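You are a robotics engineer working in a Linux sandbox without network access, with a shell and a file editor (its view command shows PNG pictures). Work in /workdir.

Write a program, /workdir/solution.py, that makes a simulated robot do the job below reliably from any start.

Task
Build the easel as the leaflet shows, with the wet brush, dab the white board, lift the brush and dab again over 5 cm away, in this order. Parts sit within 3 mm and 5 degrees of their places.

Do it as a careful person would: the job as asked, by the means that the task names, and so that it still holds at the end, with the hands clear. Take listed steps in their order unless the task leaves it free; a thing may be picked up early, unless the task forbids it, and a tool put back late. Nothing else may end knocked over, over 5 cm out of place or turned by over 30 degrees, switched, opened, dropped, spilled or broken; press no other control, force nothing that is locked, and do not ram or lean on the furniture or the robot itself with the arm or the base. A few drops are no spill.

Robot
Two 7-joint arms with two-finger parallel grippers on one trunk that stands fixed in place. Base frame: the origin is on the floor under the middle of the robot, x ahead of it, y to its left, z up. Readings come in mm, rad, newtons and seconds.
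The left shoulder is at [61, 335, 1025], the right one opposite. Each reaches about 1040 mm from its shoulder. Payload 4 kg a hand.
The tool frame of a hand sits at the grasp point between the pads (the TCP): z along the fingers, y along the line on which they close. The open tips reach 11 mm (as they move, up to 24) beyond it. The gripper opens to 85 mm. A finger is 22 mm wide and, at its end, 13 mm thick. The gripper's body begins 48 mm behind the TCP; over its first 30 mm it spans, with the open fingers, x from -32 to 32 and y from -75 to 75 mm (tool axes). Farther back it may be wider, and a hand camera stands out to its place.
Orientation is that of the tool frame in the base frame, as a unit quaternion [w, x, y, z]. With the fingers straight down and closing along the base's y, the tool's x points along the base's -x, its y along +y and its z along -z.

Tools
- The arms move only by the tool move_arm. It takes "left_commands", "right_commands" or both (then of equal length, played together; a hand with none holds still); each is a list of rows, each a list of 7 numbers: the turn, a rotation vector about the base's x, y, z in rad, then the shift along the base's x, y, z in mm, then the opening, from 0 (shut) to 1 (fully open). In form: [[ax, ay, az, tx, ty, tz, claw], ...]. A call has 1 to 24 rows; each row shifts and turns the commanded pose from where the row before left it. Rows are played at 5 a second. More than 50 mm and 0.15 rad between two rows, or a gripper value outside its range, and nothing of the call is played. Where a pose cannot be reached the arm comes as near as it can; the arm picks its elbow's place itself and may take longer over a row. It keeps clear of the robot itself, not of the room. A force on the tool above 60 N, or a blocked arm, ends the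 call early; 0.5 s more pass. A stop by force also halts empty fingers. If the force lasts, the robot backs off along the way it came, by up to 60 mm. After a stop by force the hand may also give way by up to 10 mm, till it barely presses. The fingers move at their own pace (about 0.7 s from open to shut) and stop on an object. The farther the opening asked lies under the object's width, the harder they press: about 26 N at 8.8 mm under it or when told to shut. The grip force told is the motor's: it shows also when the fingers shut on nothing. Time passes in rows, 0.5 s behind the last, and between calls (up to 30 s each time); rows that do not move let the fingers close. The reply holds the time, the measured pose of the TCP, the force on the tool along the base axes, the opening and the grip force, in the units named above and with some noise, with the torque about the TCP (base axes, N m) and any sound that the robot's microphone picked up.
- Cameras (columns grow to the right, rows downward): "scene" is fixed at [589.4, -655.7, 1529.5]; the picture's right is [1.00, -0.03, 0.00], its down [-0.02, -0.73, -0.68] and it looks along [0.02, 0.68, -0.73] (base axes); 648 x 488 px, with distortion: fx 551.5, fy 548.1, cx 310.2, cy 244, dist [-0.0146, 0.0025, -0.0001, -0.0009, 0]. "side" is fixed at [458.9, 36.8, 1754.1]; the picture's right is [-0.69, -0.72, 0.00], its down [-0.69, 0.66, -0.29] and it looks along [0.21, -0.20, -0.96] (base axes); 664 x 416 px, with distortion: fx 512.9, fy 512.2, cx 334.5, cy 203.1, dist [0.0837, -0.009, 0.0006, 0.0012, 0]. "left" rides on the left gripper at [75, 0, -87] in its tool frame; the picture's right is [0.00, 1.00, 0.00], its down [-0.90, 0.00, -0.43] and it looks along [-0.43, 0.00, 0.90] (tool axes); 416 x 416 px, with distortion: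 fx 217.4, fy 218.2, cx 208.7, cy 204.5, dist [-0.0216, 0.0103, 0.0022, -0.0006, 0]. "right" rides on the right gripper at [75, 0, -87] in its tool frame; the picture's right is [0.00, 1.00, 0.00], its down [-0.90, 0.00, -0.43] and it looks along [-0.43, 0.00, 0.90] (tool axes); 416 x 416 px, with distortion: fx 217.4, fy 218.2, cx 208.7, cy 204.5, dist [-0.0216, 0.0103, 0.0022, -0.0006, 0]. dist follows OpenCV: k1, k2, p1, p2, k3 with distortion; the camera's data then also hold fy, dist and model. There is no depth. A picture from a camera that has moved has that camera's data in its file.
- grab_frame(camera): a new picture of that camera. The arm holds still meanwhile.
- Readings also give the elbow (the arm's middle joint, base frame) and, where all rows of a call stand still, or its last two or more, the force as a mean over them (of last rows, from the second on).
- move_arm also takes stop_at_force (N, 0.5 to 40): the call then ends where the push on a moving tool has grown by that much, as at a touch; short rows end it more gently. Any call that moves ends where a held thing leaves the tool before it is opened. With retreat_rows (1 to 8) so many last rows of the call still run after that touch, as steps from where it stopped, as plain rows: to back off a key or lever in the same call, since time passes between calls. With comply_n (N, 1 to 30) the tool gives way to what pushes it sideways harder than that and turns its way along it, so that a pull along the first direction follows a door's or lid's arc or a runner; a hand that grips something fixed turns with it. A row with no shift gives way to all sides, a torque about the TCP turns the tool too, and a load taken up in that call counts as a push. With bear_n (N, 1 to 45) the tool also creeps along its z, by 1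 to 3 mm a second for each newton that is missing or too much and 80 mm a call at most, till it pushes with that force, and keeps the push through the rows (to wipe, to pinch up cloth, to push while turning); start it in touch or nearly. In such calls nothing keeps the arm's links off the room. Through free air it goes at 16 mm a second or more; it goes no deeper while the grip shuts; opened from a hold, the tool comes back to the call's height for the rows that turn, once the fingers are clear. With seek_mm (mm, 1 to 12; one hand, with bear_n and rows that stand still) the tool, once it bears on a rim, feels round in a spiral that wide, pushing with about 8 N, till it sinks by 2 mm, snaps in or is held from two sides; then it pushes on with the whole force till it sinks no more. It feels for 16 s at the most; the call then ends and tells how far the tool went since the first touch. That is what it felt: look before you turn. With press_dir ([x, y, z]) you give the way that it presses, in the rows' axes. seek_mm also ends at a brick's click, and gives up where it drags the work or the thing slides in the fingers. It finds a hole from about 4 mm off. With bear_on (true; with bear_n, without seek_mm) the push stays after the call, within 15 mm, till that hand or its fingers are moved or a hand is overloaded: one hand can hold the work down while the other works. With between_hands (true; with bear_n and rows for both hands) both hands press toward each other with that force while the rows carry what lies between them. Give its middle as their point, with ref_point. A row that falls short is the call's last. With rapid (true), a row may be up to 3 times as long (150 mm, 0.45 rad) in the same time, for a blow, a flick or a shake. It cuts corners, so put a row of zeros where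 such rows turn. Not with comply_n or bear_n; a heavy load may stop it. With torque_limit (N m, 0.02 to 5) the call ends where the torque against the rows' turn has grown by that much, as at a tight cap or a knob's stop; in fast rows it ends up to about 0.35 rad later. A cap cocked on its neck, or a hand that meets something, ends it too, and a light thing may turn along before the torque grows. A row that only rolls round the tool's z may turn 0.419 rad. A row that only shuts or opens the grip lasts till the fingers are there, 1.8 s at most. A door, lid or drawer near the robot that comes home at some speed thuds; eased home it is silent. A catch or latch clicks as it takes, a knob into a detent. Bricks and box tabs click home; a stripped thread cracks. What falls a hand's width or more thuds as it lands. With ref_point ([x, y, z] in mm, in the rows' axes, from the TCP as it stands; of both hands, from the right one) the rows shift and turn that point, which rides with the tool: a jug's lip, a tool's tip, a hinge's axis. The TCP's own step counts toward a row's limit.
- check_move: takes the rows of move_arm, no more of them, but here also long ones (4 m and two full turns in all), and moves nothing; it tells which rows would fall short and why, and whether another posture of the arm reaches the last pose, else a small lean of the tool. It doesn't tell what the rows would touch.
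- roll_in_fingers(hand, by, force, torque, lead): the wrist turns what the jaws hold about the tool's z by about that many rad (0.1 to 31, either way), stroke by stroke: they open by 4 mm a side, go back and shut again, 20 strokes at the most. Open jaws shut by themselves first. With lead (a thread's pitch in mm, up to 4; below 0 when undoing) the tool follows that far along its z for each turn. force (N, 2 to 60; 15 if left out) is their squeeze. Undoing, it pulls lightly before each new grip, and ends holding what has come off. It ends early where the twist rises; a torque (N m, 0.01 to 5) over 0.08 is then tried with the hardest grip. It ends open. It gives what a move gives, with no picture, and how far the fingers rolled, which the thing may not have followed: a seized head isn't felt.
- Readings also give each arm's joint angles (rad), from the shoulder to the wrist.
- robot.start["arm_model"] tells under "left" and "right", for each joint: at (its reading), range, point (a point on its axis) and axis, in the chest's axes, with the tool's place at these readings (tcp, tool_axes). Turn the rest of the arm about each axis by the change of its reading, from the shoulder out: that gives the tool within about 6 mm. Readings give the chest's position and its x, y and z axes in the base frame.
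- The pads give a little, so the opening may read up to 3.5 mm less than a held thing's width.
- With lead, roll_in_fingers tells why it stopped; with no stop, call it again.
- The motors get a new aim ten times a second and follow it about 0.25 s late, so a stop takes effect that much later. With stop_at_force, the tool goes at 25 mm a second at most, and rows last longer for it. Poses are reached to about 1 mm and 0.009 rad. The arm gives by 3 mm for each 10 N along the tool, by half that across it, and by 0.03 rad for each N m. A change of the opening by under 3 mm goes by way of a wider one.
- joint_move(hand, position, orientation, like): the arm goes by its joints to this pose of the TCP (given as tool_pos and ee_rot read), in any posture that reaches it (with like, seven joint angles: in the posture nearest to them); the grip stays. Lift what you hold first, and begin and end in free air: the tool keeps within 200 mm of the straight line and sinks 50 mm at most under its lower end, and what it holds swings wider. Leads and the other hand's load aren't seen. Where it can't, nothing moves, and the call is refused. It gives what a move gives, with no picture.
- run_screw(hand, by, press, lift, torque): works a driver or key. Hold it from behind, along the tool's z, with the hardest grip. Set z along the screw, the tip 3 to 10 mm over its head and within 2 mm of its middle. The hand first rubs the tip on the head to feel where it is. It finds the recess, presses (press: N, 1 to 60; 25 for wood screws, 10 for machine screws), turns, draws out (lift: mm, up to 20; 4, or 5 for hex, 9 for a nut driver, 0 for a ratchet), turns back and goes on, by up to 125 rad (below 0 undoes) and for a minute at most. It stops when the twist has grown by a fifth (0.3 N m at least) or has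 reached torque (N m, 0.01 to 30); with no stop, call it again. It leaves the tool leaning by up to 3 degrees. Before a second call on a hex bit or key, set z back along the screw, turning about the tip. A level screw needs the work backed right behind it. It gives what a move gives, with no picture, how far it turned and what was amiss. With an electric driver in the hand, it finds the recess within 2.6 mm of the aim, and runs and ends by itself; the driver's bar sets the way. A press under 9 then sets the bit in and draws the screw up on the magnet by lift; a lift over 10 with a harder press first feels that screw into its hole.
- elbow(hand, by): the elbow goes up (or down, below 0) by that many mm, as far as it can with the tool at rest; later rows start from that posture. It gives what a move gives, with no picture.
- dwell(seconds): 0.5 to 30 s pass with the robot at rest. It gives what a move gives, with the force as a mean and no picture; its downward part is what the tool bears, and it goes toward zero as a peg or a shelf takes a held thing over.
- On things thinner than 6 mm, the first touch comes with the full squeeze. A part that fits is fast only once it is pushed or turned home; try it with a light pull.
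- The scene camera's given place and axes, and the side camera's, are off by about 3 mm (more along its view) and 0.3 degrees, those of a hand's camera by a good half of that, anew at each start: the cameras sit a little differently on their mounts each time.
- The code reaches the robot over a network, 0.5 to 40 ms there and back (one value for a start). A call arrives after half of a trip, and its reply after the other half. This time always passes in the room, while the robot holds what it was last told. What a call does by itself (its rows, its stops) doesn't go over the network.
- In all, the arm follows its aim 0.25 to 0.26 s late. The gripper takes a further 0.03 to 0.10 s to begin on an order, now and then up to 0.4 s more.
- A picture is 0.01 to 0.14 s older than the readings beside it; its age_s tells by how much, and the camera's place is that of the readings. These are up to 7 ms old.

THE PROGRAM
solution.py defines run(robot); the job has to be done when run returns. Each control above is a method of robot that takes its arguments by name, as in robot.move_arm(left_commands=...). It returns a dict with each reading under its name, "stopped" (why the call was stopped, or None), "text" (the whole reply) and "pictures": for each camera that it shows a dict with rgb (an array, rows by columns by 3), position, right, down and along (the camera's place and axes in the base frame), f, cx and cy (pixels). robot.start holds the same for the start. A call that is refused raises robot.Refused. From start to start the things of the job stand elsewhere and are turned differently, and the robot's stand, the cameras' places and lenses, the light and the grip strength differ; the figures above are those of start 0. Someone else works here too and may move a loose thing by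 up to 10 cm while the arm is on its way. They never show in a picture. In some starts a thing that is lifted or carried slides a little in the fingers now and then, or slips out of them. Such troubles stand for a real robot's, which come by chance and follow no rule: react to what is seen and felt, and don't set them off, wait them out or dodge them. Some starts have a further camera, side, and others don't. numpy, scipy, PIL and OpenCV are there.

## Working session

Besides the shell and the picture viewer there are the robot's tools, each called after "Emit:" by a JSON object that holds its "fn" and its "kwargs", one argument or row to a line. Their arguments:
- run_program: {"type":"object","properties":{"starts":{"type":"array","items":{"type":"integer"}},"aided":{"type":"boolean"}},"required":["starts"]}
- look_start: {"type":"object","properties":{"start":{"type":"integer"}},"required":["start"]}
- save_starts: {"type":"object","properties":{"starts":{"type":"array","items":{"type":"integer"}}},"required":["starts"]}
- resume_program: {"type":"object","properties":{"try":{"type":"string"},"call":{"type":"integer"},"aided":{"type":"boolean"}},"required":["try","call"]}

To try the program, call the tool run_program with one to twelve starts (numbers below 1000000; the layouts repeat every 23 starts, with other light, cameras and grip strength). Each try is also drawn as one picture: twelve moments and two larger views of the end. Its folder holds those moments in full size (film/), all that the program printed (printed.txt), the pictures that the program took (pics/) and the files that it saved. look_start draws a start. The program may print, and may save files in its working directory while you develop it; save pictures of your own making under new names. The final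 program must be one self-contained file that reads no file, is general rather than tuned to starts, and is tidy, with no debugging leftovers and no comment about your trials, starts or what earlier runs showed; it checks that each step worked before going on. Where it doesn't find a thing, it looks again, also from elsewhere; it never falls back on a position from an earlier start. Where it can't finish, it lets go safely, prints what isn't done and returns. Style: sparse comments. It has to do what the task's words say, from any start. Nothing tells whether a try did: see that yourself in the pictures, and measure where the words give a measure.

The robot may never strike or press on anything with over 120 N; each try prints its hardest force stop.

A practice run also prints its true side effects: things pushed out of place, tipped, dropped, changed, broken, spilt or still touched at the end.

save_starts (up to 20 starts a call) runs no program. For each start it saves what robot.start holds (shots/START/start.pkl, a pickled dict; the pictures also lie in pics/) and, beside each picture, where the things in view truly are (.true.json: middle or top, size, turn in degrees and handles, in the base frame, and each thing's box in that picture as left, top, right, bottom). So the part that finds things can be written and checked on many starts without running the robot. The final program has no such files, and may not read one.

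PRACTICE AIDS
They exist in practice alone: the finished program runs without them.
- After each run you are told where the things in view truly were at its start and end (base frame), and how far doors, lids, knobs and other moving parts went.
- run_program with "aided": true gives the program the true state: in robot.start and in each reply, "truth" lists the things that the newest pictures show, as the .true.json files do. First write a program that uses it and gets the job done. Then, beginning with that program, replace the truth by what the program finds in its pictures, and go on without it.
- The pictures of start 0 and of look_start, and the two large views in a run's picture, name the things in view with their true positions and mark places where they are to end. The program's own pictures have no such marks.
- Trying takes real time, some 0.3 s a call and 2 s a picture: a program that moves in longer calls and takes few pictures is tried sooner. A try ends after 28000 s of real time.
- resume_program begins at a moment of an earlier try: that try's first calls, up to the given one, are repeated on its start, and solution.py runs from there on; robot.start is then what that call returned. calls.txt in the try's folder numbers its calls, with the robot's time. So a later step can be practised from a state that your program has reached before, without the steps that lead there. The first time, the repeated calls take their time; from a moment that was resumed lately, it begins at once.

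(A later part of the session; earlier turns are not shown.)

```bash
cd /workdir && cat src/f_world.py src/f_x_slide.py src/g_job.py
```

```text
# ---------------------------------------------------------------- the table

FLAT = np.array([1e-5, 1e-5, 0.2, 15, 15, 1e-3])
IN_SLOT = np.array([0.01, 0.06, 0.01, 0.7, 1.5, 0.3])
IN_HAND = np.array([0.15, 0.004, 0.004, 0.3, 10, 10])
FREE = np.array([0.1, 0.1, 0.1, 8, 8, 8])
CELL = 8.0


def likely_places(group, views, table, centre, span, swing):
    """Poses, best first, at which the first of a rigid group of things would explain the pictures' shades."""
    base = flat(*group[0].T[:2, 3], table, yaw_of(group[0].T))
    probes = [(point, shade, weight / len(points)) for thing in group for points, shade, weight in thing.shape.probes
              for point in apply(inv(base) @ thing.T, points)]
    pitch, rim = 3.0, 45
    xs, ys = (c + pitch * np.arange(-rim - int(s / pitch), rim + 1 + int(s / pitch)) for c, s in zip(centre, span))
    grid = np.stack(np.meshgrid(xs, ys, [table], indexing="ij"), -1)[:, :, 0]
    shades = [np.dstack([view.shades() * view.free[..., None], view.free]) for view in views]
    maps = {}
    for level in {round(point[2] / 5) for point, _, _ in probes}:
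        total = sum(sample(image, view.project(grid + Z * level * 5)) for view, image in zip(views, shades))
        maps[level] = np.moveaxis(cv2.GaussianBlur(total[..., :5] / (total[..., 5:] + 0.3), (0, 0), 0.7), -1, 0).copy()
    yaws = yaw_of(base) + np.arange(-swing, swing, 4) * DEG
    scores = np.zeros((len(yaws), len(xs) - 2 * rim, len(ys) - 2 * rim), np.float32)
    for score, yaw in zip(scores, yaws):
        R = turn(Z * yaw)[:2, :3]
        for point, shade, weight in probes:
            i, j = np.clip(np.round(R @ point / pitch).astype(int), -rim, rim) + rim
            score += weight * maps[round(point[2] / 5)][shade, i:i + score.shape[0], j:j + score.shape[1]]
    best, turns = scores.max(0), scores.argmax(0)
    for _ in range(3):
        i, j = np.unravel_index(best.argmax(), best.shape)
        if best[i, j] < 0.15 * sum(max(weight, 0) for _, _, weight in probes):
            return
        yield flat(xs[i + rim], ys[j + rim], table, yaws[turns[i, j]]) @ inv(base), best[i, j] / sum(max(weight, 0) for _, _, weight in probes)
        best[max(i - 5, 0):i + 6, max(j - 5, 0):j + 6] = 0


def fallen_poses(thing, views, world):
    """Poses, best first, at which a thing lying about would explain the shades that nothing else explains."""
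    shape, random = thing.shape, np.random.default_rng(0)
    inside = random.uniform(shape.corners.min(0), shape.corners.max(0), (400, 3))
    probes = [(inside[shape.clearance(inside) < 0][:50], shape.probes[0][1], 2)] + shape.probes
    points = np.vstack([points for points, _, _ in probes]) - shape.centre
    weights = np.vstack([np.tile(np.eye(5)[shade] * weight / len(points), (len(points), 1)) for points, shade, weight in probes])
    maps = [world.unexplained(view, thing) for view in views]

    def score(R, middles, blurred):
        placed = points @ np.swapaxes(R, 1, 2) + middles[:, None]
        floating = ((shape.corners - shape.centre) @ R[:, 2].T).min(0) + middles[:, 2] - world.table
        total = sum(np.einsum("pks,ks->p", sample(image, view.project(placed)), weights[:, :4]) for view, image in zip(views, blurred))
        return total / len(views) - np.maximum(floating / 100, -floating / 10)

    spots = lattice(np.arange(world.edge, 980, 6), np.arange(-520, 520, 6), world.table + np.array([3, 20, 40]))
    seen = sum(sample(image[..., probes[0][1]], view.project(spots).reshape(-1, 3, 2)).ravel() for view, image in zip(views, maps))
    odds = np.maximum(seen, 0.01) ** 4
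    R = Rotation.random(8000, random_state=0).as_matrix()
    lying = Rotation.from_euler("yz", np.c_[random.choice([-1, 1], 4000) * np.pi / 2, random.uniform(0, 2 * np.pi, 4000)])
    R[::2] = lying.as_matrix()
    middles = random.choice(spots, len(R), p=odds / odds.sum()) - np.einsum("pij,pj->pi", R, random.choice(points[:50], len(R)))
    middles[:, 2] = world.table - ((shape.corners - shape.centre) @ R[:, 2].T).min(0) + 18 * (random.random(len(R)) < 0.2)
    for blur, keep, rounds in ((4, 500, 25), (2, 200, 40), (1, 60, 60)):
        blurred = [cv2.GaussianBlur(image, (0, 0), blur) for image in maps]
        scores = score(R, middles, blurred)
        best = np.argsort(-scores)[:keep]
        R, middles, scores = R[best], middles[best], scores[best]
        for _ in range(rounds):
            steps = random.normal(size=(keep, 6)) * blur * random.random((keep, 1))
            trial = Rotation.from_rotvec(steps[:, :3] * 0.05).as_matrix() @ R, middles + steps[:, 3:] * 2
            gain = score(*trial, blurred) - scores
            better = gain > 0
            R[better], middles[better], scores[better] = trial[0][better], trial[1][better], (scores + gain)[better]
    found = []
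    for i in np.argsort(-scores):
        T = pose(middles[i], R[i]) @ shift(-shape.centre)
        if all(np.abs(apply(T, shape.corners) - apply(other, shape.corners)).max() > 10 for other in found):
            found.append(T)
    return found[:8]


class World:
    """The table with the job's things on it, and the heights of whatever else stands there."""

    def __init__(self, robot):
        self.robot = robot
        self.table, self.edge = 740.0, 480.0
        self.things = []
        self.arms = left, right = [Arm(robot, side, self) for side in ("left", "right")]
        left.other, right.other = right, left
        self.fixed = [name for name in robot.start["pictures"] if name not in ("left", "right")]
        self.cameras = {name: Camera(0.3, 3) for name in self.fixed + ["left", "right"]}
        self.origin = np.array([380.0, -700.0, 0.0])
        self.size = np.array([100, 176, 36])
        self.heights = np.zeros(self.size[:2])
        self.room = None

    def look(self, name):
        return View(self.robot.grab_frame(camera=name)["pictures"][name], self.cameras[name], self)

    def overview(self):
        return [self.look(name) for name in self.fixed]

    def find(self, group, views, centre=(720, 0), span=(230, 430), enough=0.45, swing=88):
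        """Search the pictures for a group of things that stand together; says whether it was found."""
        before = group[0].T
        best = enough, before
        for change, score in likely_places(group, views, self.table, centre, span, swing):
            carry(group, change @ before)
            share = fit([group], views, FLAT, reaches=(5, 4, 3, 3))
            self.debug.append((round(float(score), 2), round(float(share), 2)))
            if share > best[0]:
                best = share, group[0].T
            if share > 0.6:
                break
        carry(group, best[1])
        return best[1] is not before

    def align(self, views):
        """Work out how the fixed cameras sit on their mounts from the things already found."""
        for view in views:
            view.camera.error = np.zeros(6)
        fit([self.things], views, FLAT / 1e4, [view.camera for view in views], reaches=(14, 10, 7, 5, 3))

    def cells(self):
        axes = [o + CELL * np.arange(n) for o, n in zip(self.origin + Z * (self.table + 4), self.size)]
        return np.stack(np.meshgrid(*axes, indexing="ij"), -1)

    def map_clutter(self, views):
        """Carve away all space through which a camera sees the bare table or a known thing."""
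        cells = self.cells()
        full, empty = np.zeros((2,) + cells.shape[:3], bool)
        for view in views:
            h, w = view.free.shape
            rays = view.rays(np.stack(np.meshgrid(np.arange(1, w, 3), np.arange(1, h, 3)), -1))
            known = view.depth(rays.reshape(-1, 3), self.things).reshape(rays.shape[:2]).astype(np.float32)
            known = cv2.resize(cv2.erode(np.minimum(known, 1e4), np.ones((3, 3))), (w, h), interpolation=cv2.INTER_NEAREST)
            bare = cv2.erode(cv2.blur(view.shades()[..., TABLE], (3, 3)), np.ones((3, 3)))
            seen = sample(np.dstack([view.free, bare, known]), view.project(cells).reshape(len(cells), -1, 2))
            free, bare, known = np.moveaxis(seen.reshape(cells.shape), -1, 0)
            ahead = np.linalg.norm(cells - view.T[:3, 3], axis=-1) < known
            empty |= (free > 0.9) & ahead & ((bare > 0.6) | (known < 9e3))
            full |= (free > 0.9) & ahead
        rows = np.flatnonzero(empty[:, 40:-40, 0].mean(1) > 0.3)
        self.edge = cells[rows[0], 0, 0, 0] - CELL / 2
        heights = np.cumprod(full & ~empty, -1).sum(-1) * CELL
        heights[:rows[0] + 2] = 0
        for thing in self.things:
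            heights[thing.shape.clearance(apply(inv(thing.T), cells[:, :, 0])) < 14] = 0
        self.heights = heights * cv2.morphologyEx(np.uint8(heights > 0), cv2.MORPH_OPEN, np.ones((3, 3)))
        self.room = distance_transform_edt(cells[..., 2] - self.table > self.heights[..., None]) * CELL - CELL / 2

    def unexplained(self, view, thing):
        """For each pixel and shade, 1 if it shows that shade with no known cause, -1 if it shows bare table."""
        h, w = view.free.shape
        rays = view.rays(np.stack(np.meshgrid(np.arange(w), np.arange(h)), -1)).reshape(-1, 3)
        cells = self.cells()
        clutter = cells[cells[..., 2] - self.table < self.heights[..., None]]
        taken = np.zeros((h, w), np.uint8)
        for pixel, far in zip(view.project(clutter), np.linalg.norm(clutter - view.T[:3, 3], axis=1)):
            cv2.circle(taken, tuple(int(x) for x in pixel), int(CELL * view.K[0, 0] / far), 1, -1)
        shades = view.shades()
        known = np.repeat(taken[..., None], 4, -1)
        for other in self.things:
            if other is not thing:
                hit = np.isfinite(view.depth(rays, [other])).reshape(h, w)
                known[..., other.shape.probes[0][1]] |= cv2.dilate(np.uint8(hit), np.ones((5, 5)))
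        return (shades[..., :4] * (1 - known) - shades[..., TABLE:]) * view.free[..., None]

    def clearance(self, points, ignore=(), low=False):
        """How far the points are from the table and from what stands on it."""
        room = points[..., 2] - self.table - (0 if low else 15)
        room = np.maximum(room, self.edge - 10 - points[..., 0])
        if self.room is None:
            return np.minimum(room, np.maximum(points[..., 2] - self.table - 230, self.edge + 40 - points[..., 0]))
        return np.minimum(room, self.nearest(points, ignore))

    def nearest(self, points, ignore=()):
        at = (points - self.origin - Z * (self.table + 4)) / CELL
        cell = np.clip(np.round(at).astype(int), 0, self.size - 1)
        room = np.hypot(self.room[tuple(np.moveaxis(cell, -1, 0))], np.linalg.norm(at - cell, axis=-1) * CELL)
        for thing in self.things:
            if thing not in ignore and not thing.holder and not thing.lost:
                local = apply(inv(thing.T), points)
                near = np.linalg.norm(local - thing.shape.centre, axis=-1) < thing.shape.radius + 90
                room[near] = np.minimum(room[near], thing.shape.clearance(local[near]))
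        return room


# ---------------------------------------------------------------- sliding the foot

def foot_path(world, foot, keep_off, content):
    """Poses through which the foot can slide to a handy place, facing the robot; one pose if it is at one.

    The built easel is to keep off the points given, each with a distance and a weight;
    a place that is worse than the best by no more than content will do.
    """
    steps = np.array([10.0, 10.0, 10 * DEG])
    start = np.r_[foot.T[:2, 3], yaw_of(foot.T)]
    x, y, yaw = np.meshgrid(*(start[i] + steps[i] * (np.arange(2 * n + 1) - n) for i, n in enumerate((17, 17, 27))), indexing="ij")
    span = np.arange(-280, 281, 4)
    room = world.nearest(lattice(start[0] + span, start[1] + span, world.table + 20), [foot]).reshape(len(span), -1)
    rim = np.vstack([fence(75, 65, 0), box(-75, 75, -65, 65, 0, 0)[::2]]) @ (1, 1j, 0)
    rim = (x + 1j * y)[..., None] + np.exp(1j * yaw)[..., None] * rim
    free = room[tuple(np.round((part - middle - span[0]) / 4).astype(int)
                      for part, middle in zip((rim.real, rim.imag), start))].min(-1)
    overhang = world.edge - rim.real.min(-1)
    toll = 3 * ramp(free, 45, 0) ** 2 + 30 * ramp(free, 8, -4) + 30 * ramp(overhang, 0, 40) + 3 * ramp(x, 720, 800)
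    behind = np.stack([x - 30 * np.sin(yaw), y + 30 * np.cos(yaw)], -1)
    stretch = np.linalg.norm(behind - world.arms[0].chain.shoulder[:2], axis=-1)
    unhandy = (3 * (wrap(yaw + 100 * DEG) / (10 * DEG)) ** 2 + 12 * (np.maximum(stretch - 640, 0) / 40) ** 2
               + 2 * (np.maximum(np.abs(y - 20) - 40, 0) / 30) ** 2 + 4 * toll + 100 * ramp(overhang, -4, 20))
    for point, reach, weight in keep_off:
        unhandy += weight * ramp(np.hypot(x - point[0], y - point[1]), reach, 0.75 * reach)
    lengths = np.linalg.norm(lattice(*[(-1, 0, 1)] * 3), axis=1).reshape(3, 3, 3)
    value = unhandy
    for _ in range(45):
        value = np.minimum(value, grey_erosion(value, structure=-lengths, mode="nearest") + toll)
    nodes = [np.array(x.shape) // 2]
    while unhandy[tuple(nodes[-1])] > value[tuple(nodes[-1])] + content * (len(nodes) == 1) and len(nodes) < 45:
        near = np.clip(nodes[-1] + lattice(*[(-1, 0, 1)] * 3).astype(int), 0, np.array(x.shape) - 1)
        nodes.append(near[np.argmin(value[tuple(near.T)] + np.where(lengths.ravel() > 0, lengths.ravel(), np.inf))])
    places = start + steps * (nodes - nodes[0])
    places[1:-1] = uniform_filter1d(places, 3, axis=0)[1:-1]
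    return np.array([flat(x, y, world.table, yaw) for x, y, yaw in places])


def wall_presses():
    """Tool poses, in the foot's frame, with the shut fingers 6 mm outside a wall: [wall, spot, lean and roll]."""
    tips, presses = hand_balls(0)[:4], []
    for wall, spot, out, aside, roll in lattice(range(4), (-35, 0, 35), (3, 20, 36), (-25, 0, 25), range(4)):
        T = turn(Y * out * DEG) @ turn(X * aside * DEG) @ turn(Z * roll * np.pi / 2) @ turn(Y * np.pi)
        centres = apply(T, tips[:, :3])
        place = np.array([(75, 65)[int(wall) % 2] + 13, spot * (1 if wall < 2 else -1), 11.5])
        place -= (centres[:, 0].min(), centres[:, 1].mean(), centres[:, 2].min())
        presses.append(turn(Z * wall * np.pi / 2) @ shift(place) @ T)
    return np.reshape(presses, (4, 3, -1, 4, 4))


def press_progress(arm, foot, path, presses):
    """For each press, the arm's postures along the path, how many steps it lasts, and its strain."""
    world, hand = arm.world, hand_balls(0)
    postures, lasts, strain = np.zeros((len(presses), len(path), 7)), np.zeros(len(presses), int), np.zeros(len(presses))
    goals = path[0] @ presses
    wrists = np.linalg.norm(goals[:, :3, 3] - 310 * goals[:, :3, 2] - arm.chain.shoulder, axis=1)
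    balls = hand[:, :3] @ np.swapaxes(goals[:, :3, :3], 1, 2) + goals[:, None, :3, 3]
    live = np.flatnonzero((wrists < 735) & ((world.nearest(balls, [foot]) - hand[:, 3]).min(1) > 3))
    if len(live):
        q, cost = arm.chain.solve(goals[live])
        live, q = live[cost < 4], q[cost < 4]
    for k, place in enumerate(path):
        if not len(live):
            break
        q, good = arm.chain.advance(q, place @ presses[live])
        centres, radii = arm.chain.balls(q, hand)
        now = arm.chain.strain(q)
        good &= (now < 4) & ((world.clearance(centres, [foot], low=True) - radii).min(1) > 3)
        live, q = live[good], q[good]
        postures[live, k], lasts[live], strain[live] = q, k, np.maximum(strain[live], now[good])
    return postures, lasts, strain


def strokes(world, foot, path):
    """Ways for the two hands to slide the foot between them, best first: (steps, a press for each arm)."""
    presses, hand = wall_presses(), hand_balls(0)
    flat_presses, numbers = presses.reshape(-1, 4, 4), np.arange(presses[..., 0, 0].size).reshape(presses.shape[:3])
    runs = [press_progress(arm, foot, path, flat_presses) for arm in world.arms]
    found = []
    for wall, spot in np.ndindex(4, 3):
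        sides = []
        for arm, (postures, lasts, strain), own in zip(world.arms, runs, (numbers[wall, spot], numbers[wall - 2, spot])):
            best = [i for i in sorted(own, key=lambda i: strain[i] - lasts[i])[:10] if lasts[i]]
            sides.append([(i, lasts[i], strain[i], *arm.chain.balls(postures[i, :lasts[i] + 1], hand)) for i in best])
        for (i, n, a, these, radii), (j, m, b, those, _) in itertools.product(*sides):
            steps = min(n, m)
            apart = np.linalg.norm(these[:steps + 1, :, None] - those[:steps + 1, None], axis=-1) - radii - radii[:, None]
            steps = int(np.logical_and.accumulate(apart.min((1, 2)) > 26).sum()) - 1
            if steps > 0:
                found.append((steps - 0.4 * (a + b) - 0.4 * (spot != 1), steps, flat_presses[[i, j]]))
    return [(steps, pair) for _, steps, pair in sorted(found, key=lambda stroke: -stroke[0])]

# ---------------------------------------------------------------- the job

class Job:
    def __init__(self, robot):
        self.world = world = World(robot)
        self.left, self.right = world.arms

        def thing(name, shape, x=0, z=0, way=None):
            return Thing(name, shape, shift(x, 0, world.table + z), way)

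        self.foot, self.tray = thing("foot", FOOT), thing("parts tray", TRAY)
        self.cheeks = [thing("cheek", CHEEK, x, 6, CHEEK_WAY) for x in (0, -42)]
        self.bar = thing("cross bar", BAR, 42, 9, BAR_WAY)
        self.block, self.board = thing("board holder", BLOCK), thing("board", BOARD, 0, 6, BOARD_WAY)
        self.rest, self.brush = thing("brush rest", REST), thing("brush", BRUSH, 0, 28, BRUSH_WAY)
        self.easel, self.marks = [self.foot], []
        self.parks = {arm: self.parking(arm) for arm in world.arms}
        self.groups = [self.easel, [self.tray, *self.cheeks, self.bar], [self.block, self.board], [self.rest, self.brush]]

    # ------------------------------------------------------------ looking

    def parking(self, arm):
        """Poses beside the work, and how much the arm would hide from the fixed cameras at each."""
        places = lattice((450, 360, 270), np.sign(arm.chain.shoulder[1]) * np.array([500, 430, 600]), (1060, 1130))
        poses = np.array([tool(place, -Z, -Y) for place in places])
        centres, radii = arm.balls(arm.chain.solve(poses)[0])
        hidden = np.zeros(len(poses))
        for name in self.world.fixed:
            eye = np.array(self.world.robot.start["pictures"][name]["position"])
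            rays = unit(lattice((560, 700, 840), np.linspace(-280, 280, 5), self.world.table + 50) - eye)
            aside = np.linalg.norm(np.cross((centres - eye)[:, :, None], rays), axis=-1)
            hidden += (aside < radii[:, None] + 10).any(1).mean(-1)
        return poses, 6 * hidden + np.linalg.norm(places - places[0], axis=1) / 300

    def park(self, arm):
        poses, costs = self.parks[arm]
        if np.linalg.norm(poses[:, :3, 3] - arm.T[:3, 3], axis=1)[costs < costs.min() + 0.5].min() > 5:
            try:
                arm.travel(poses, costs)
            except NoWay:
                arm.unwind()
                arm.travel(poses, costs)

    def aim_camera(self, arm, target, reach, azimuth, dip, roll=0):
        """Bring the hand's camera to about there (angles in degrees), unless it is there already."""
        options = lattice((0, 40, 90), (0, 15, -15, 30, -30), (0, 10, -10))
        goals = np.array([viewpoint(target, reach + far, (azimuth + round_) * DEG, (dip + up) * DEG, roll * DEG)
                          for far, round_, up in options])
        if not (np.abs(gap(goals, arm.T)) < np.repeat([0.08, 20], 3)).all(1).any():
            arm.travel(goals, np.abs(options) @ (0.012, 0.03, 0.03), margin=25)

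    def look_from(self, arm, *where):
        try:
            self.aim_camera(arm, *where)
        except NoWay:
            self.park(arm.other)
            self.aim_camera(arm, *where)
        return self.world.look(arm.side)

    def survey(self):
        world = self.world
        for arm in sorted(world.arms, key=lambda arm: -abs(arm.T[1, 3])):
            self.park(arm)
        world.things.clear()
        overview, missing = world.overview(), list(self.groups)
        views = list(overview)
        for spots in (((690, 220, 10), (720, 50, 35)), ((800, 150, 0), (620, 0, 50)), ((760, 330, -15), (800, -60, 25))):
            for arm, side in ((self.left, 1), (self.right, -1)):
                for x, y, azimuth in spots:
                    views.append(self.look_from(arm, np.array([x, side * y, world.table]), 400, -side * azimuth, 62))
                self.park(arm)
            for group in list(missing):
                world.things += group
                if world.find(group, views, enough=0.36, swing=180):
                    missing.remove(group)
                    world.align(overview)
                else:
                    del world.things[-len(group):]
            if not missing:
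                break
        else:
            raise Trouble(f"the {missing[0][0].name} was not found")
        world.map_clutter(views)
        close = self.calibrate()
        fit(self.groups, views + close, FLAT, [world.cameras[name] for name in world.fixed], reaches=(4, 3, 3))
        world.debug.append([round(match(g), 2) for g in self.groups])
        for group in [group for group in self.groups if match(group) < 0.45]:
            if not world.find(group, views + close, swing=180):
                self.search(group, [])
        world.map_clutter(views + close)
        self.find_front(views + close)

    def calibrate(self):
        """Work out how the hand cameras sit on their mounts from pictures all round the foot."""
        world, foot = self.world, self.foot
        cameras = [world.cameras[arm.side] for arm in world.arms]
        for _ in range(3):
            views = []
            for arm, side in ((self.left, 1), (self.right, -1)):
                for azimuth, dip, roll in ((65, 55, 0), (30, 75, 100), (0, 55, 0), (30, 75, -100)):
                    views.append(self.look_from(arm, foot.at(0, 0, FOOT_TOP), 230, -side * azimuth, dip, roll))
                self.park(arm)
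            fit([[foot]], views, FLAT + (0, 0, 0, 0, 0, 3), cameras, reaches=(6, 4, 3, 2, 2, 2))
            if all(found >= 0.4 * expected for found, expected in foot.matches):
                for group in self.groups[1:]:
                    carry(group, shift(Z * (foot.T[2, 3] - world.table)) @ group[0].T)
                world.table = foot.T[2, 3]
                return views
            for camera in cameras:
                camera.error = np.zeros(6)
            self.search(self.easel, world.overview())
        raise Trouble("the foot does not look as it should")

    def label_evidence(self, view):
        """Above zero if the picture shows that the foot's label is where it is thought to be."""
        evidence = 0.0
        for side in (-1, 1):
            middle = apply(self.foot.T, lattice(np.linspace(-22, 22, 23), side * 65.2, (8, 10, 12)))
            beside = apply(self.foot.T, lattice((-55, -48, -41, 41, 48, 55), side * 65.2, (8, 10, 12)))
            shown = [points[view.sees(points, self.world.things)] for points in (middle, beside)]
            if len(shown[0]) > 30 and len(shown[1]) > 5:
                label, wall = (np.mean(sample(view.rgb, view.project(points))) for points in shown)
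                top, bottom, end = view.project(apply(self.foot.T, [(0, side * 65, 18), (0, side * 65, 0), (1, side * 65, 18)]))
                height = abs(np.linalg.det([bottom - top, unit(end - top)]))
                evidence += side * np.clip((label / wall - 0.8) / 0.15, -1, 1) * ramp(height, 3, 8)
                if height > 3: self.world.debug.append((side, round(float(label / wall), 2), round(float(height), 1)))
        return evidence

    def find_front(self, views):
        foot = self.foot
        evidence = sum(self.label_evidence(view) for view in views)
        for arm, side in itertools.product(self.world.arms, (-1, 1)):
            facing = -side * foot.T[:3, 1]
            if abs(evidence) < 1.2 and facing @ unit(foot.T[:3, 3] - arm.chain.shoulder) > -0.1:
                try:
                    view = self.look_from(arm, foot.at(0, side * 65, 9), 230, np.arctan2(facing[1], facing[0]) / DEG, 50)
                    self.park(arm)
                except Trouble:
                    continue
                fit([self.easel], [view], FLAT)
                evidence += self.label_evidence(view)
        self.world.debug.append(evidence)
        if abs(evidence) < 0.3:
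            raise Trouble("the foot's label was not seen")
        if evidence < 0:
            foot.move(foot.T @ turn(Z * np.pi))

    def search(self, group, views):
        """Find a group that is not where it was, from further places if need be."""
        world, was = self.world, group[0].T[:3, 3]
        print("   search", group[0].name)
        views = list(views)
        for azimuth in (10, 45):
            for arm in world.arms:
                if not arm.load:
                    side = np.sign(arm.chain.shoulder[1])
                    views.append(self.look_from(arm, was + Z * 40, 420, -side * azimuth, 62))
                    self.park(arm)
            if world.find(group, views):
                return
        raise Trouble(f"the {group[0].name} was not found again")

    def stayed(self, group, views):
        """Whether the group still stands where it did; either way its pose is brought up to date."""
        before, poses = group[0].T, [thing.T for thing in group]
        share = fit([group], views, FLAT)
        if group[0] in (self.tray, self.block):
            for part in group[1:]:
                self.settle_in_slot(part, views)
            share = fit([group], views, FLAT, reaches=(2, 2))
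        print("   stayed", group[0].name, round(share, 2), np.sum([t.matches for t in group], 1).ravel().round(), xyz(inv(before) @ group[0].T)[:4])
        if share < 0.6:
            views, fitted = views + self.world.overview(), group[0].T
            share = fit([group], views, FLAT, reaches=(3,))
            carry(group, fitted)
            print("   with overview", round(share, 2))
            if not self.world.find(group, views, before[:2, 3], (130, 130), max(share + 0.12, 0.45)) and share < 0.45:
                for thing, T in zip(group, poses):
                    thing.T = T
                self.search(group, views)
        offset, angle = distance(before, group[0].T)
        return offset < 4 and angle < 3 * DEG

    def glance(self):
        """Check by the fixed cameras that nothing has been moved."""
        views = self.world.overview()
        for group in [group for group in self.groups if group[0] in self.world.things]:
            before = group[0].T
            share = fit([group], views, FLAT, reaches=(3,))
            carry(group, before)
            self.world.debug.append(round(share, 2))
            if share < 0.4 and sum(n for thing in group for _, n in thing.matches) > 80:
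                self.world.find(group, views, before[:2, 3], (130, 130), share + 0.2)
```

```bash
cd /workdir && sed -n 1,300p src/h_hands.py
```

```text
    def azimuth(self, thing):
        """The direction of a thing's own y, in degrees."""
        return wrap(yaw_of(thing.T) + np.pi / 2) / DEG

    def group_of(self, thing):
        return next((group for group in self.groups if thing in group), None)

    def inspect(self, thing):
        """A picture from the arm on the thing's side."""
        if thing in self.cheeks and self.group_of(thing) is self.group_of(self.tray):
            self.left.opening = 85
            return [self.look_from(self.left, self.tray.at(-15, 0, 70), 250, self.azimuth(self.tray) - 40, 55)]
        middle = thing.at(thing.shape.centre)
        arm = self.left if middle[1] > 0 else self.right
        arm.opening, toward = 85, middle - arm.chain.shoulder
        tall = middle[2] > self.world.table + 60
        view = self.look_from(arm, middle, 320 if tall else 280, np.arctan2(toward[1], toward[0]) / DEG, 45 if tall else 65)
        self.park(arm)
        return [view]

    def post(self, arm, thing, base):
        """Set the arm where it can watch the thing come to its place; the brush's rest needs no watcher."""
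        if base is self.foot:
            aside, dip, reach = thing.way.watch
            spot = apply(base.T @ thing.place, (0, 70, 0) if thing is self.brush else 0.6 * thing.shape.centre + Z * 30)
            self.aim_camera(arm, spot, reach, self.azimuth(base) - aside * np.sign(arm.chain.shoulder[1]), dip)

    def both_views(self):
        return [self.world.look(arm.side) for arm in self.world.arms]

    def settle_in_slot(self, thing, views):
        """Fit a part that may lean either way in its slot."""
        start, best = thing.T, (-1, None)
        for lean in (0, -0.08, 0.08):
            thing.T = start @ turn(Y * lean, Z * 6)
            best = max(best, (fit([[thing]], views, IN_SLOT, reaches=(4, 3, 2)), thing.T), key=lambda pair: pair[0])
            if best[0] > 0.8:
                break
        thing.T = best[1]
        print("   slot", thing.name, round(best[0], 2), xyz(inv(start) @ thing.T))

    def check_load(self, arm, views, enough=0.0):
        """Measure how the thing sits in the fingers; a match that is not good enough is ignored."""
        thing = arm.load
        start, best = thing.T, (-1, None)
        freedom = IN_HAND if abs(thing.grip[1, 0]) > 0.99 else FREE
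        for sink, spin in sorted(itertools.product((0, 8, 17, 28, 40, 52, 64), np.arange(-4, 5) * 0.12), key=lambda p: p[0] + 50 * abs(p[1])):
            thing.move(shift(-Z * sink) @ turn(arm.T[:3, 1] * spin, arm.T[:3, 3] + 14 * arm.T[:3, 2]) @ start)
            best = max(best, (fit([[thing]], views, freedom, reaches=(6, 4, 3, 2, 2)), thing.T), key=lambda pair: pair[0])
            if best[0] > 0.62:
                break
        thing.move(best[1] if best[0] > enough else start)
        print("   load", thing.name, round(best[0], 2), xyz(inv(start) @ thing.T), np.array(thing.matches).ravel().round())

    def locate(self, thing):
        """Find a part that has come loose: back in its slot, or wherever else it has ended up."""
        world, spot = self.world, thing.at(thing.shape.centre)
        print("   locate", thing.name, spot)
        if self.group_of(thing):
            self.group_of(thing).remove(thing)
        for arm in world.arms:
            arm.opening = arm.opening if arm.clearance(arm.q) < 30 else 85
            self.park(arm)
        self.glance()
        views, (home, slot) = world.overview(), thing.home
        twins = [other for other in world.things if other.shape is thing.shape and other is not thing]
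        for reach, azimuths in ((420, (0, 55)), (300, (-10, 60)), (450, (25,)), (280, (20, 70))):
            spot = np.array([max(spot[0], world.edge + 60), spot[1], world.table + 20])
            for arm in world.arms:
                for azimuth in azimuths:
                    with suppress(NoWay):
                        views.append(self.look_from(arm, spot, reach, -np.sign(arm.chain.shoulder[1]) * azimuth, 60))
                arm.opening = 85
                self.park(arm)
            fit(self.groups, views, FLAT)
            best = -np.inf, 0, thing.T
            for thing.T in [home[0].T @ slot, thing.T] + fallen_poses(thing, views[-8:], world):
                share = fit([[thing]], views, FREE, reaches=(5, 4, 3, 2, 2))
                if all(distance(thing.T, other.T)[0] > 12 for other in twins):
                    best = max(best, (np.sum(thing.matches, 0) @ (1, -0.4), share, thing.T), key=lambda entry: entry[0])
                print("     try", round(share, 2), np.sum(thing.matches, 0).round(), thing.at(thing.shape.centre), thing.T[:3, 0], thing.T[:3, 2])
            _, share, thing.T = best
            moved = np.linalg.norm((thing.at(thing.shape.centre) - spot)[:2])
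            spot = thing.at(thing.shape.centre)
            if share > (0.5 if moved < 60 else 0.75):
                offset, angle = distance(thing.T, home[0].T @ slot)
                if offset < 5 and angle < 7 * DEG:
                    home.append(thing)
                thing.lost = False
                return
        raise Trouble(f"the {thing.name} has fallen and was not found")

    # ------------------------------------------------------------ taking hold

    def reach_for(self, thing, holds, base, places):
        """Bring an open hand before the thing, for the easiest hold that also serves at one of the places, if any are given."""
        group = self.group_of(thing) or [thing]
        options = list(itertools.product(holds, places or [None]))
        picks = np.array([thing.T @ turn(Z * hold.twist) @ inv(hold.grip) for hold, _ in options])
        puts = np.array([base.T @ place @ inv(hold.grip) for hold, place in options]) if places else picks
        lift = self.lift(thing)

        def check(i, q):
            hold, place = options[i]
            q = arm.passable(q, [picks[i] @ BACK, picks[i]], hold.opening, thing, thing.T)
            q = arm.passable(q, [picks[i], lift @ picks[i]], hold.span, thing, ignore=group[:1])
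            if q is None or place is None:
                return q is not None
            if direct and arm.chain.follow(q, line(lift @ picks[i], lift @ puts[i], 35, 0.12)) is None:
                return False
            return arm.serves(q_put[i], thing, hold.grip, base.T @ place)

        plans = []
        for arm in self.world.arms:
            q_put, strain = arm.chain.solve(puts)
            across = np.sign(arm.chain.shoulder[1]) * (thing.T[1, 3] - base.T[1, 3]) < 0
            costs = ([hold.cost for hold, _ in options] + strain + arm.chain.solve(picks)[1] + 0.7 * across
                     + 0.3 * np.linalg.norm(gap(picks, puts)[:, :3], axis=1))
            plans += [(costs.min() + more + 3 * (not direct), direct, arm, q_put, np.where(costs < costs.min() + more + 1, costs, np.inf))
                      for more, direct in ((0, True), (1.5, True), (3, True), (0.5, False), (3, False), (9, False))]
        for cost, direct, arm, q_put, costs in sorted(plans, key=lambda plan: plan[0]):
            if np.isinf(cost):
                break
            self.park(arm.other)
            arm.opening = max(hold.opening for (hold, _), cost in zip(options, costs) if np.isfinite(cost))
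            with suppress(NoWay):
                i = arm.travel(picks @ BACK, costs, margin=8, check=check)
                hold, thing.place = options[i]
                print("   hold", thing.name, arm.side, i, round(costs[i], 1), hold.twist / DEG, hold.span, arm.q)
                arm.set_opening(hold.opening)
                return arm, hold
        raise NoWay(f"the {thing.name} is out of reach")

    def lift(self, thing):
        return shift(thing.T[:3, 2] * thing.way.lift if self.group_of(thing) else Z * 45)

    def shut_on(self, arm, thing, hold):
        """Go in and shut the fingers on the thing; if that fails, come out again."""
        goal = thing.T @ turn(Z * hold.twist) @ inv(hold.grip)
        arm.move(goal @ BACK @ shift(Z * 15))
        blocked = arm.move(goal, stop_at_force=5)
        if hold.press and not blocked:
            arm.move(goal @ shift(Z * hold.press), step=1, stop_at_force=2)
        print("   approach", blocked, xyz(inv(goal) @ arm.T), arm.force)
        if not blocked:
            arm.set_opening(0)
            print("   width", arm.width, arm.force)
            if abs(arm.width - hold.span) < 2 + 0.1 * hold.span:
                return True
            arm.set_opening(hold.opening)
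        arm.move(goal @ BACK)
        return False

    def still_there(self, thing, views):
        group = self.group_of(thing)
        if group and not self.stayed(group, views):
            return False
        share = fit([[thing]], views, FREE / 4, reaches=(3, 2, 2))
        print("   there", thing.name, round(share, 2), np.sum(thing.matches, 0).round())
        thing.lost = share < 0.3 and np.sum(thing.matches, 0)[1] > 40
        return not thing.lost

    def take(self, thing, base, places):
        """Pick the thing up from where it is."""
        self.glance()
        for _ in range(5):
            if thing.lost:
                self.locate(thing)
            group = self.group_of(thing)
            thing.home = thing.home or (group, inv(group[0].T) @ thing.T)
            views = self.inspect(thing)
            if not self.still_there(thing, views):
                continue
            if thing is self.board:
                thing.T = min((thing.T @ turn(axis * np.pi, thing.shape.centre) for axis in (0 * X, X, Y, Z)),
                              key=lambda T: -T[2, 2] - T[0, 0])
            try:
                arm, hold = self.reach_for(thing, [hold for hold in thing.way.holds() if group is thing.home[0] or not hold.twist], base, places)
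            except NoWay:
                arm, hold = self.reach_for(thing, thing.way.other_holds(), base, None)
            if thing.place is not None:
                with suppress(NoWay):
                    self.post(arm.other, thing, base)
            views.append(self.world.look(arm.side))
            if self.still_there(thing, views[-1:]):
                fit([[thing]], views, FREE / 4, reaches=(3, 2, 2))
                if self.shut_on(arm, thing, hold):
                    break
        else:
            raise Trouble(f"the {thing.name} could not be picked up")
        lift = self.lift(thing)
        if group:
            carry(group, thing.T @ turn(Z * hold.twist) @ inv(thing.T) @ group[0].T)
            group.remove(thing)
        arm.take_up(thing, hold.grip)
        blocked = arm.move(lift @ arm.aim, stop_at_force=15)
        print("   lifted", blocked, arm.width, arm.force)
        if blocked:
            thing.lost = True
            self.let_go(arm)
            raise Trouble(f"the {thing.name} is stuck")
        self.make_up_for_sag(arm)

    def make_up_for_sag(self, arm):
        """See whether the held thing has slid down in the fingers, and raise the hand by as much."""
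        height = arm.load.T[2, 3]
        self.check_load(arm, self.both_views() + self.world.overview(), 0.5)
        if height - arm.load.T[2, 3] > 8:
            arm.move(shift(Z * (height - arm.load.T[2, 3])) @ arm.aim, stop_at_force=15)

    def hand_over(self, thing, base, places):
        """Pass the thing to the other hand, in a hold that serves at its place if there is one."""
        world, giver, taker = self.world, thing.holder, thing.holder.other
        theirs = hand_balls(giver.width + 12)

        def has_room(hold):
            ours = hand_balls(hold.opening)
            apart = cdist(apply(inv(hold.grip), ours[:, :3]), apply(inv(thing.grip), theirs[:, :3]))
            return (apart - ours[:, 3:] - theirs[:, 3]).min() > 8

        def merit(hold):
            q, strain = taker.chain.solve([base.T @ place @ inv(hold.grip) for place in places])
            costs = [s for place, p, s in zip(places, q, strain) if s < 10 and taker.serves(p, thing, hold.grip, base.T @ place)]
            return hold.cost + min(costs, default=20)

        def check(i, q):
            pick = spots[i] @ inv(hold.grip)
            if taker.passable(q_take[i], [pick, pick @ BACK], hold.opening, thing, spots[i]) is None:
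                return False
            (these, radii), (those, sizes) = giver.chain.balls(q, theirs), taker.chain.balls(q_take[i], hand_balls(hold.opening))
            return (cdist(these, those) - radii[:, None] - sizes).min() > 6

        self.park(taker)
        middles = lattice(world.edge + np.array([70, 170]), (-180, -60, 60, 180), world.table + np.array([130, 250]))
        spots = np.array([pose(middles[i % len(middles)], R) @ shift(-thing.shape.centre)
                          for i, R in enumerate(Rotation.random(900, random_state=0).as_matrix())])
        holds = [hold for hold in thing.way.holds() + thing.way.other_holds() if not hold.twist and not hold.press and has_room(hold)]
        for hold in sorted(holds, key=merit)[:6]:
            q_take, strain = taker.chain.solve(spots @ inv(hold.grip))
            with suppress(NoWay):
                giver.travel(spots @ inv(thing.grip), strain + (spots[:, 2, 3] - world.table) / 200, margin=20, check=check)
                print("   hand over", merit(hold), thing.T, giver.q)
                taker.opening = hold.opening
                for back in (BACK @ BACK, BACK):
                    taker.travel([thing.T @ inv(hold.grip) @ back], margin=3)
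                    self.check_load(giver, self.both_views())
                if self.shut_on(taker, thing, hold):
                    opening = giver.width + 12
                    taker.take_up(giver.unload(), hold.grip)
                    giver.set_opening(opening)
                    giver.move(giver.aim @ BACK)
                    self.park(giver)
                    return
            self.park(taker)
        raise Trouble(f"the {thing.name} cannot be passed to the other hand")

    def get(self, thing, base, places):
        """End up holding the thing so that it can be brought to one of the places on the base."""
        if not thing.holder:
            self.take(thing, base, places)
            if thing.place is not None:
                return
        for _ in range(3):
            arm = thing.holder
            q, strain = arm.chain.solve([base.T @ place @ inv(thing.grip) for place in places])
            for i in np.argsort(strain):
                if abs(thing.grip[1, 0]) > 0.9 and strain[i] < 5 and arm.serves(q[i], thing, thing.grip, base.T @ places[i]):
                    thing.place = places[i]
                    return
            self.hand_over(thing, base, places)
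        raise Trouble(f"no hold on the {thing.name} serves")

    def let_go(self, arm):
        arm.unload()
        arm.set_opening(arm.width + (11 if arm.width < 8 else 15))
        arm.move(arm.aim @ BACK)

    # ------------------------------------------------------------ putting in place

    def bring(self, thing, base, goals, costs, ends):
        """Carry the thing to one of the goals, from which it can go on to its end, and have the other hand watch."""
        arm = thing.holder
        back = inv(thing.grip)
        for last in (False, True):
            try:
                i = arm.travel(goals @ back, costs, 0 if last else 3, lambda i, q: arm.chain.follow(q, [ends[i] @ back]) is not None)
                break
            except NoWay:
                if last:
                    raise
                self.park(arm.other)
        self.post(arm.other, thing, base)
        return i

    def misplacement(self, thing, base):
        """How the thing is turned (degrees) and its middle shifted from its place, in its own axes."""
        middle = shift(thing.shape.centre)
        return gap(middle, inv(base.T @ thing.place) @ thing.T @ middle) / np.repeat([DEG, 1], 3)
```

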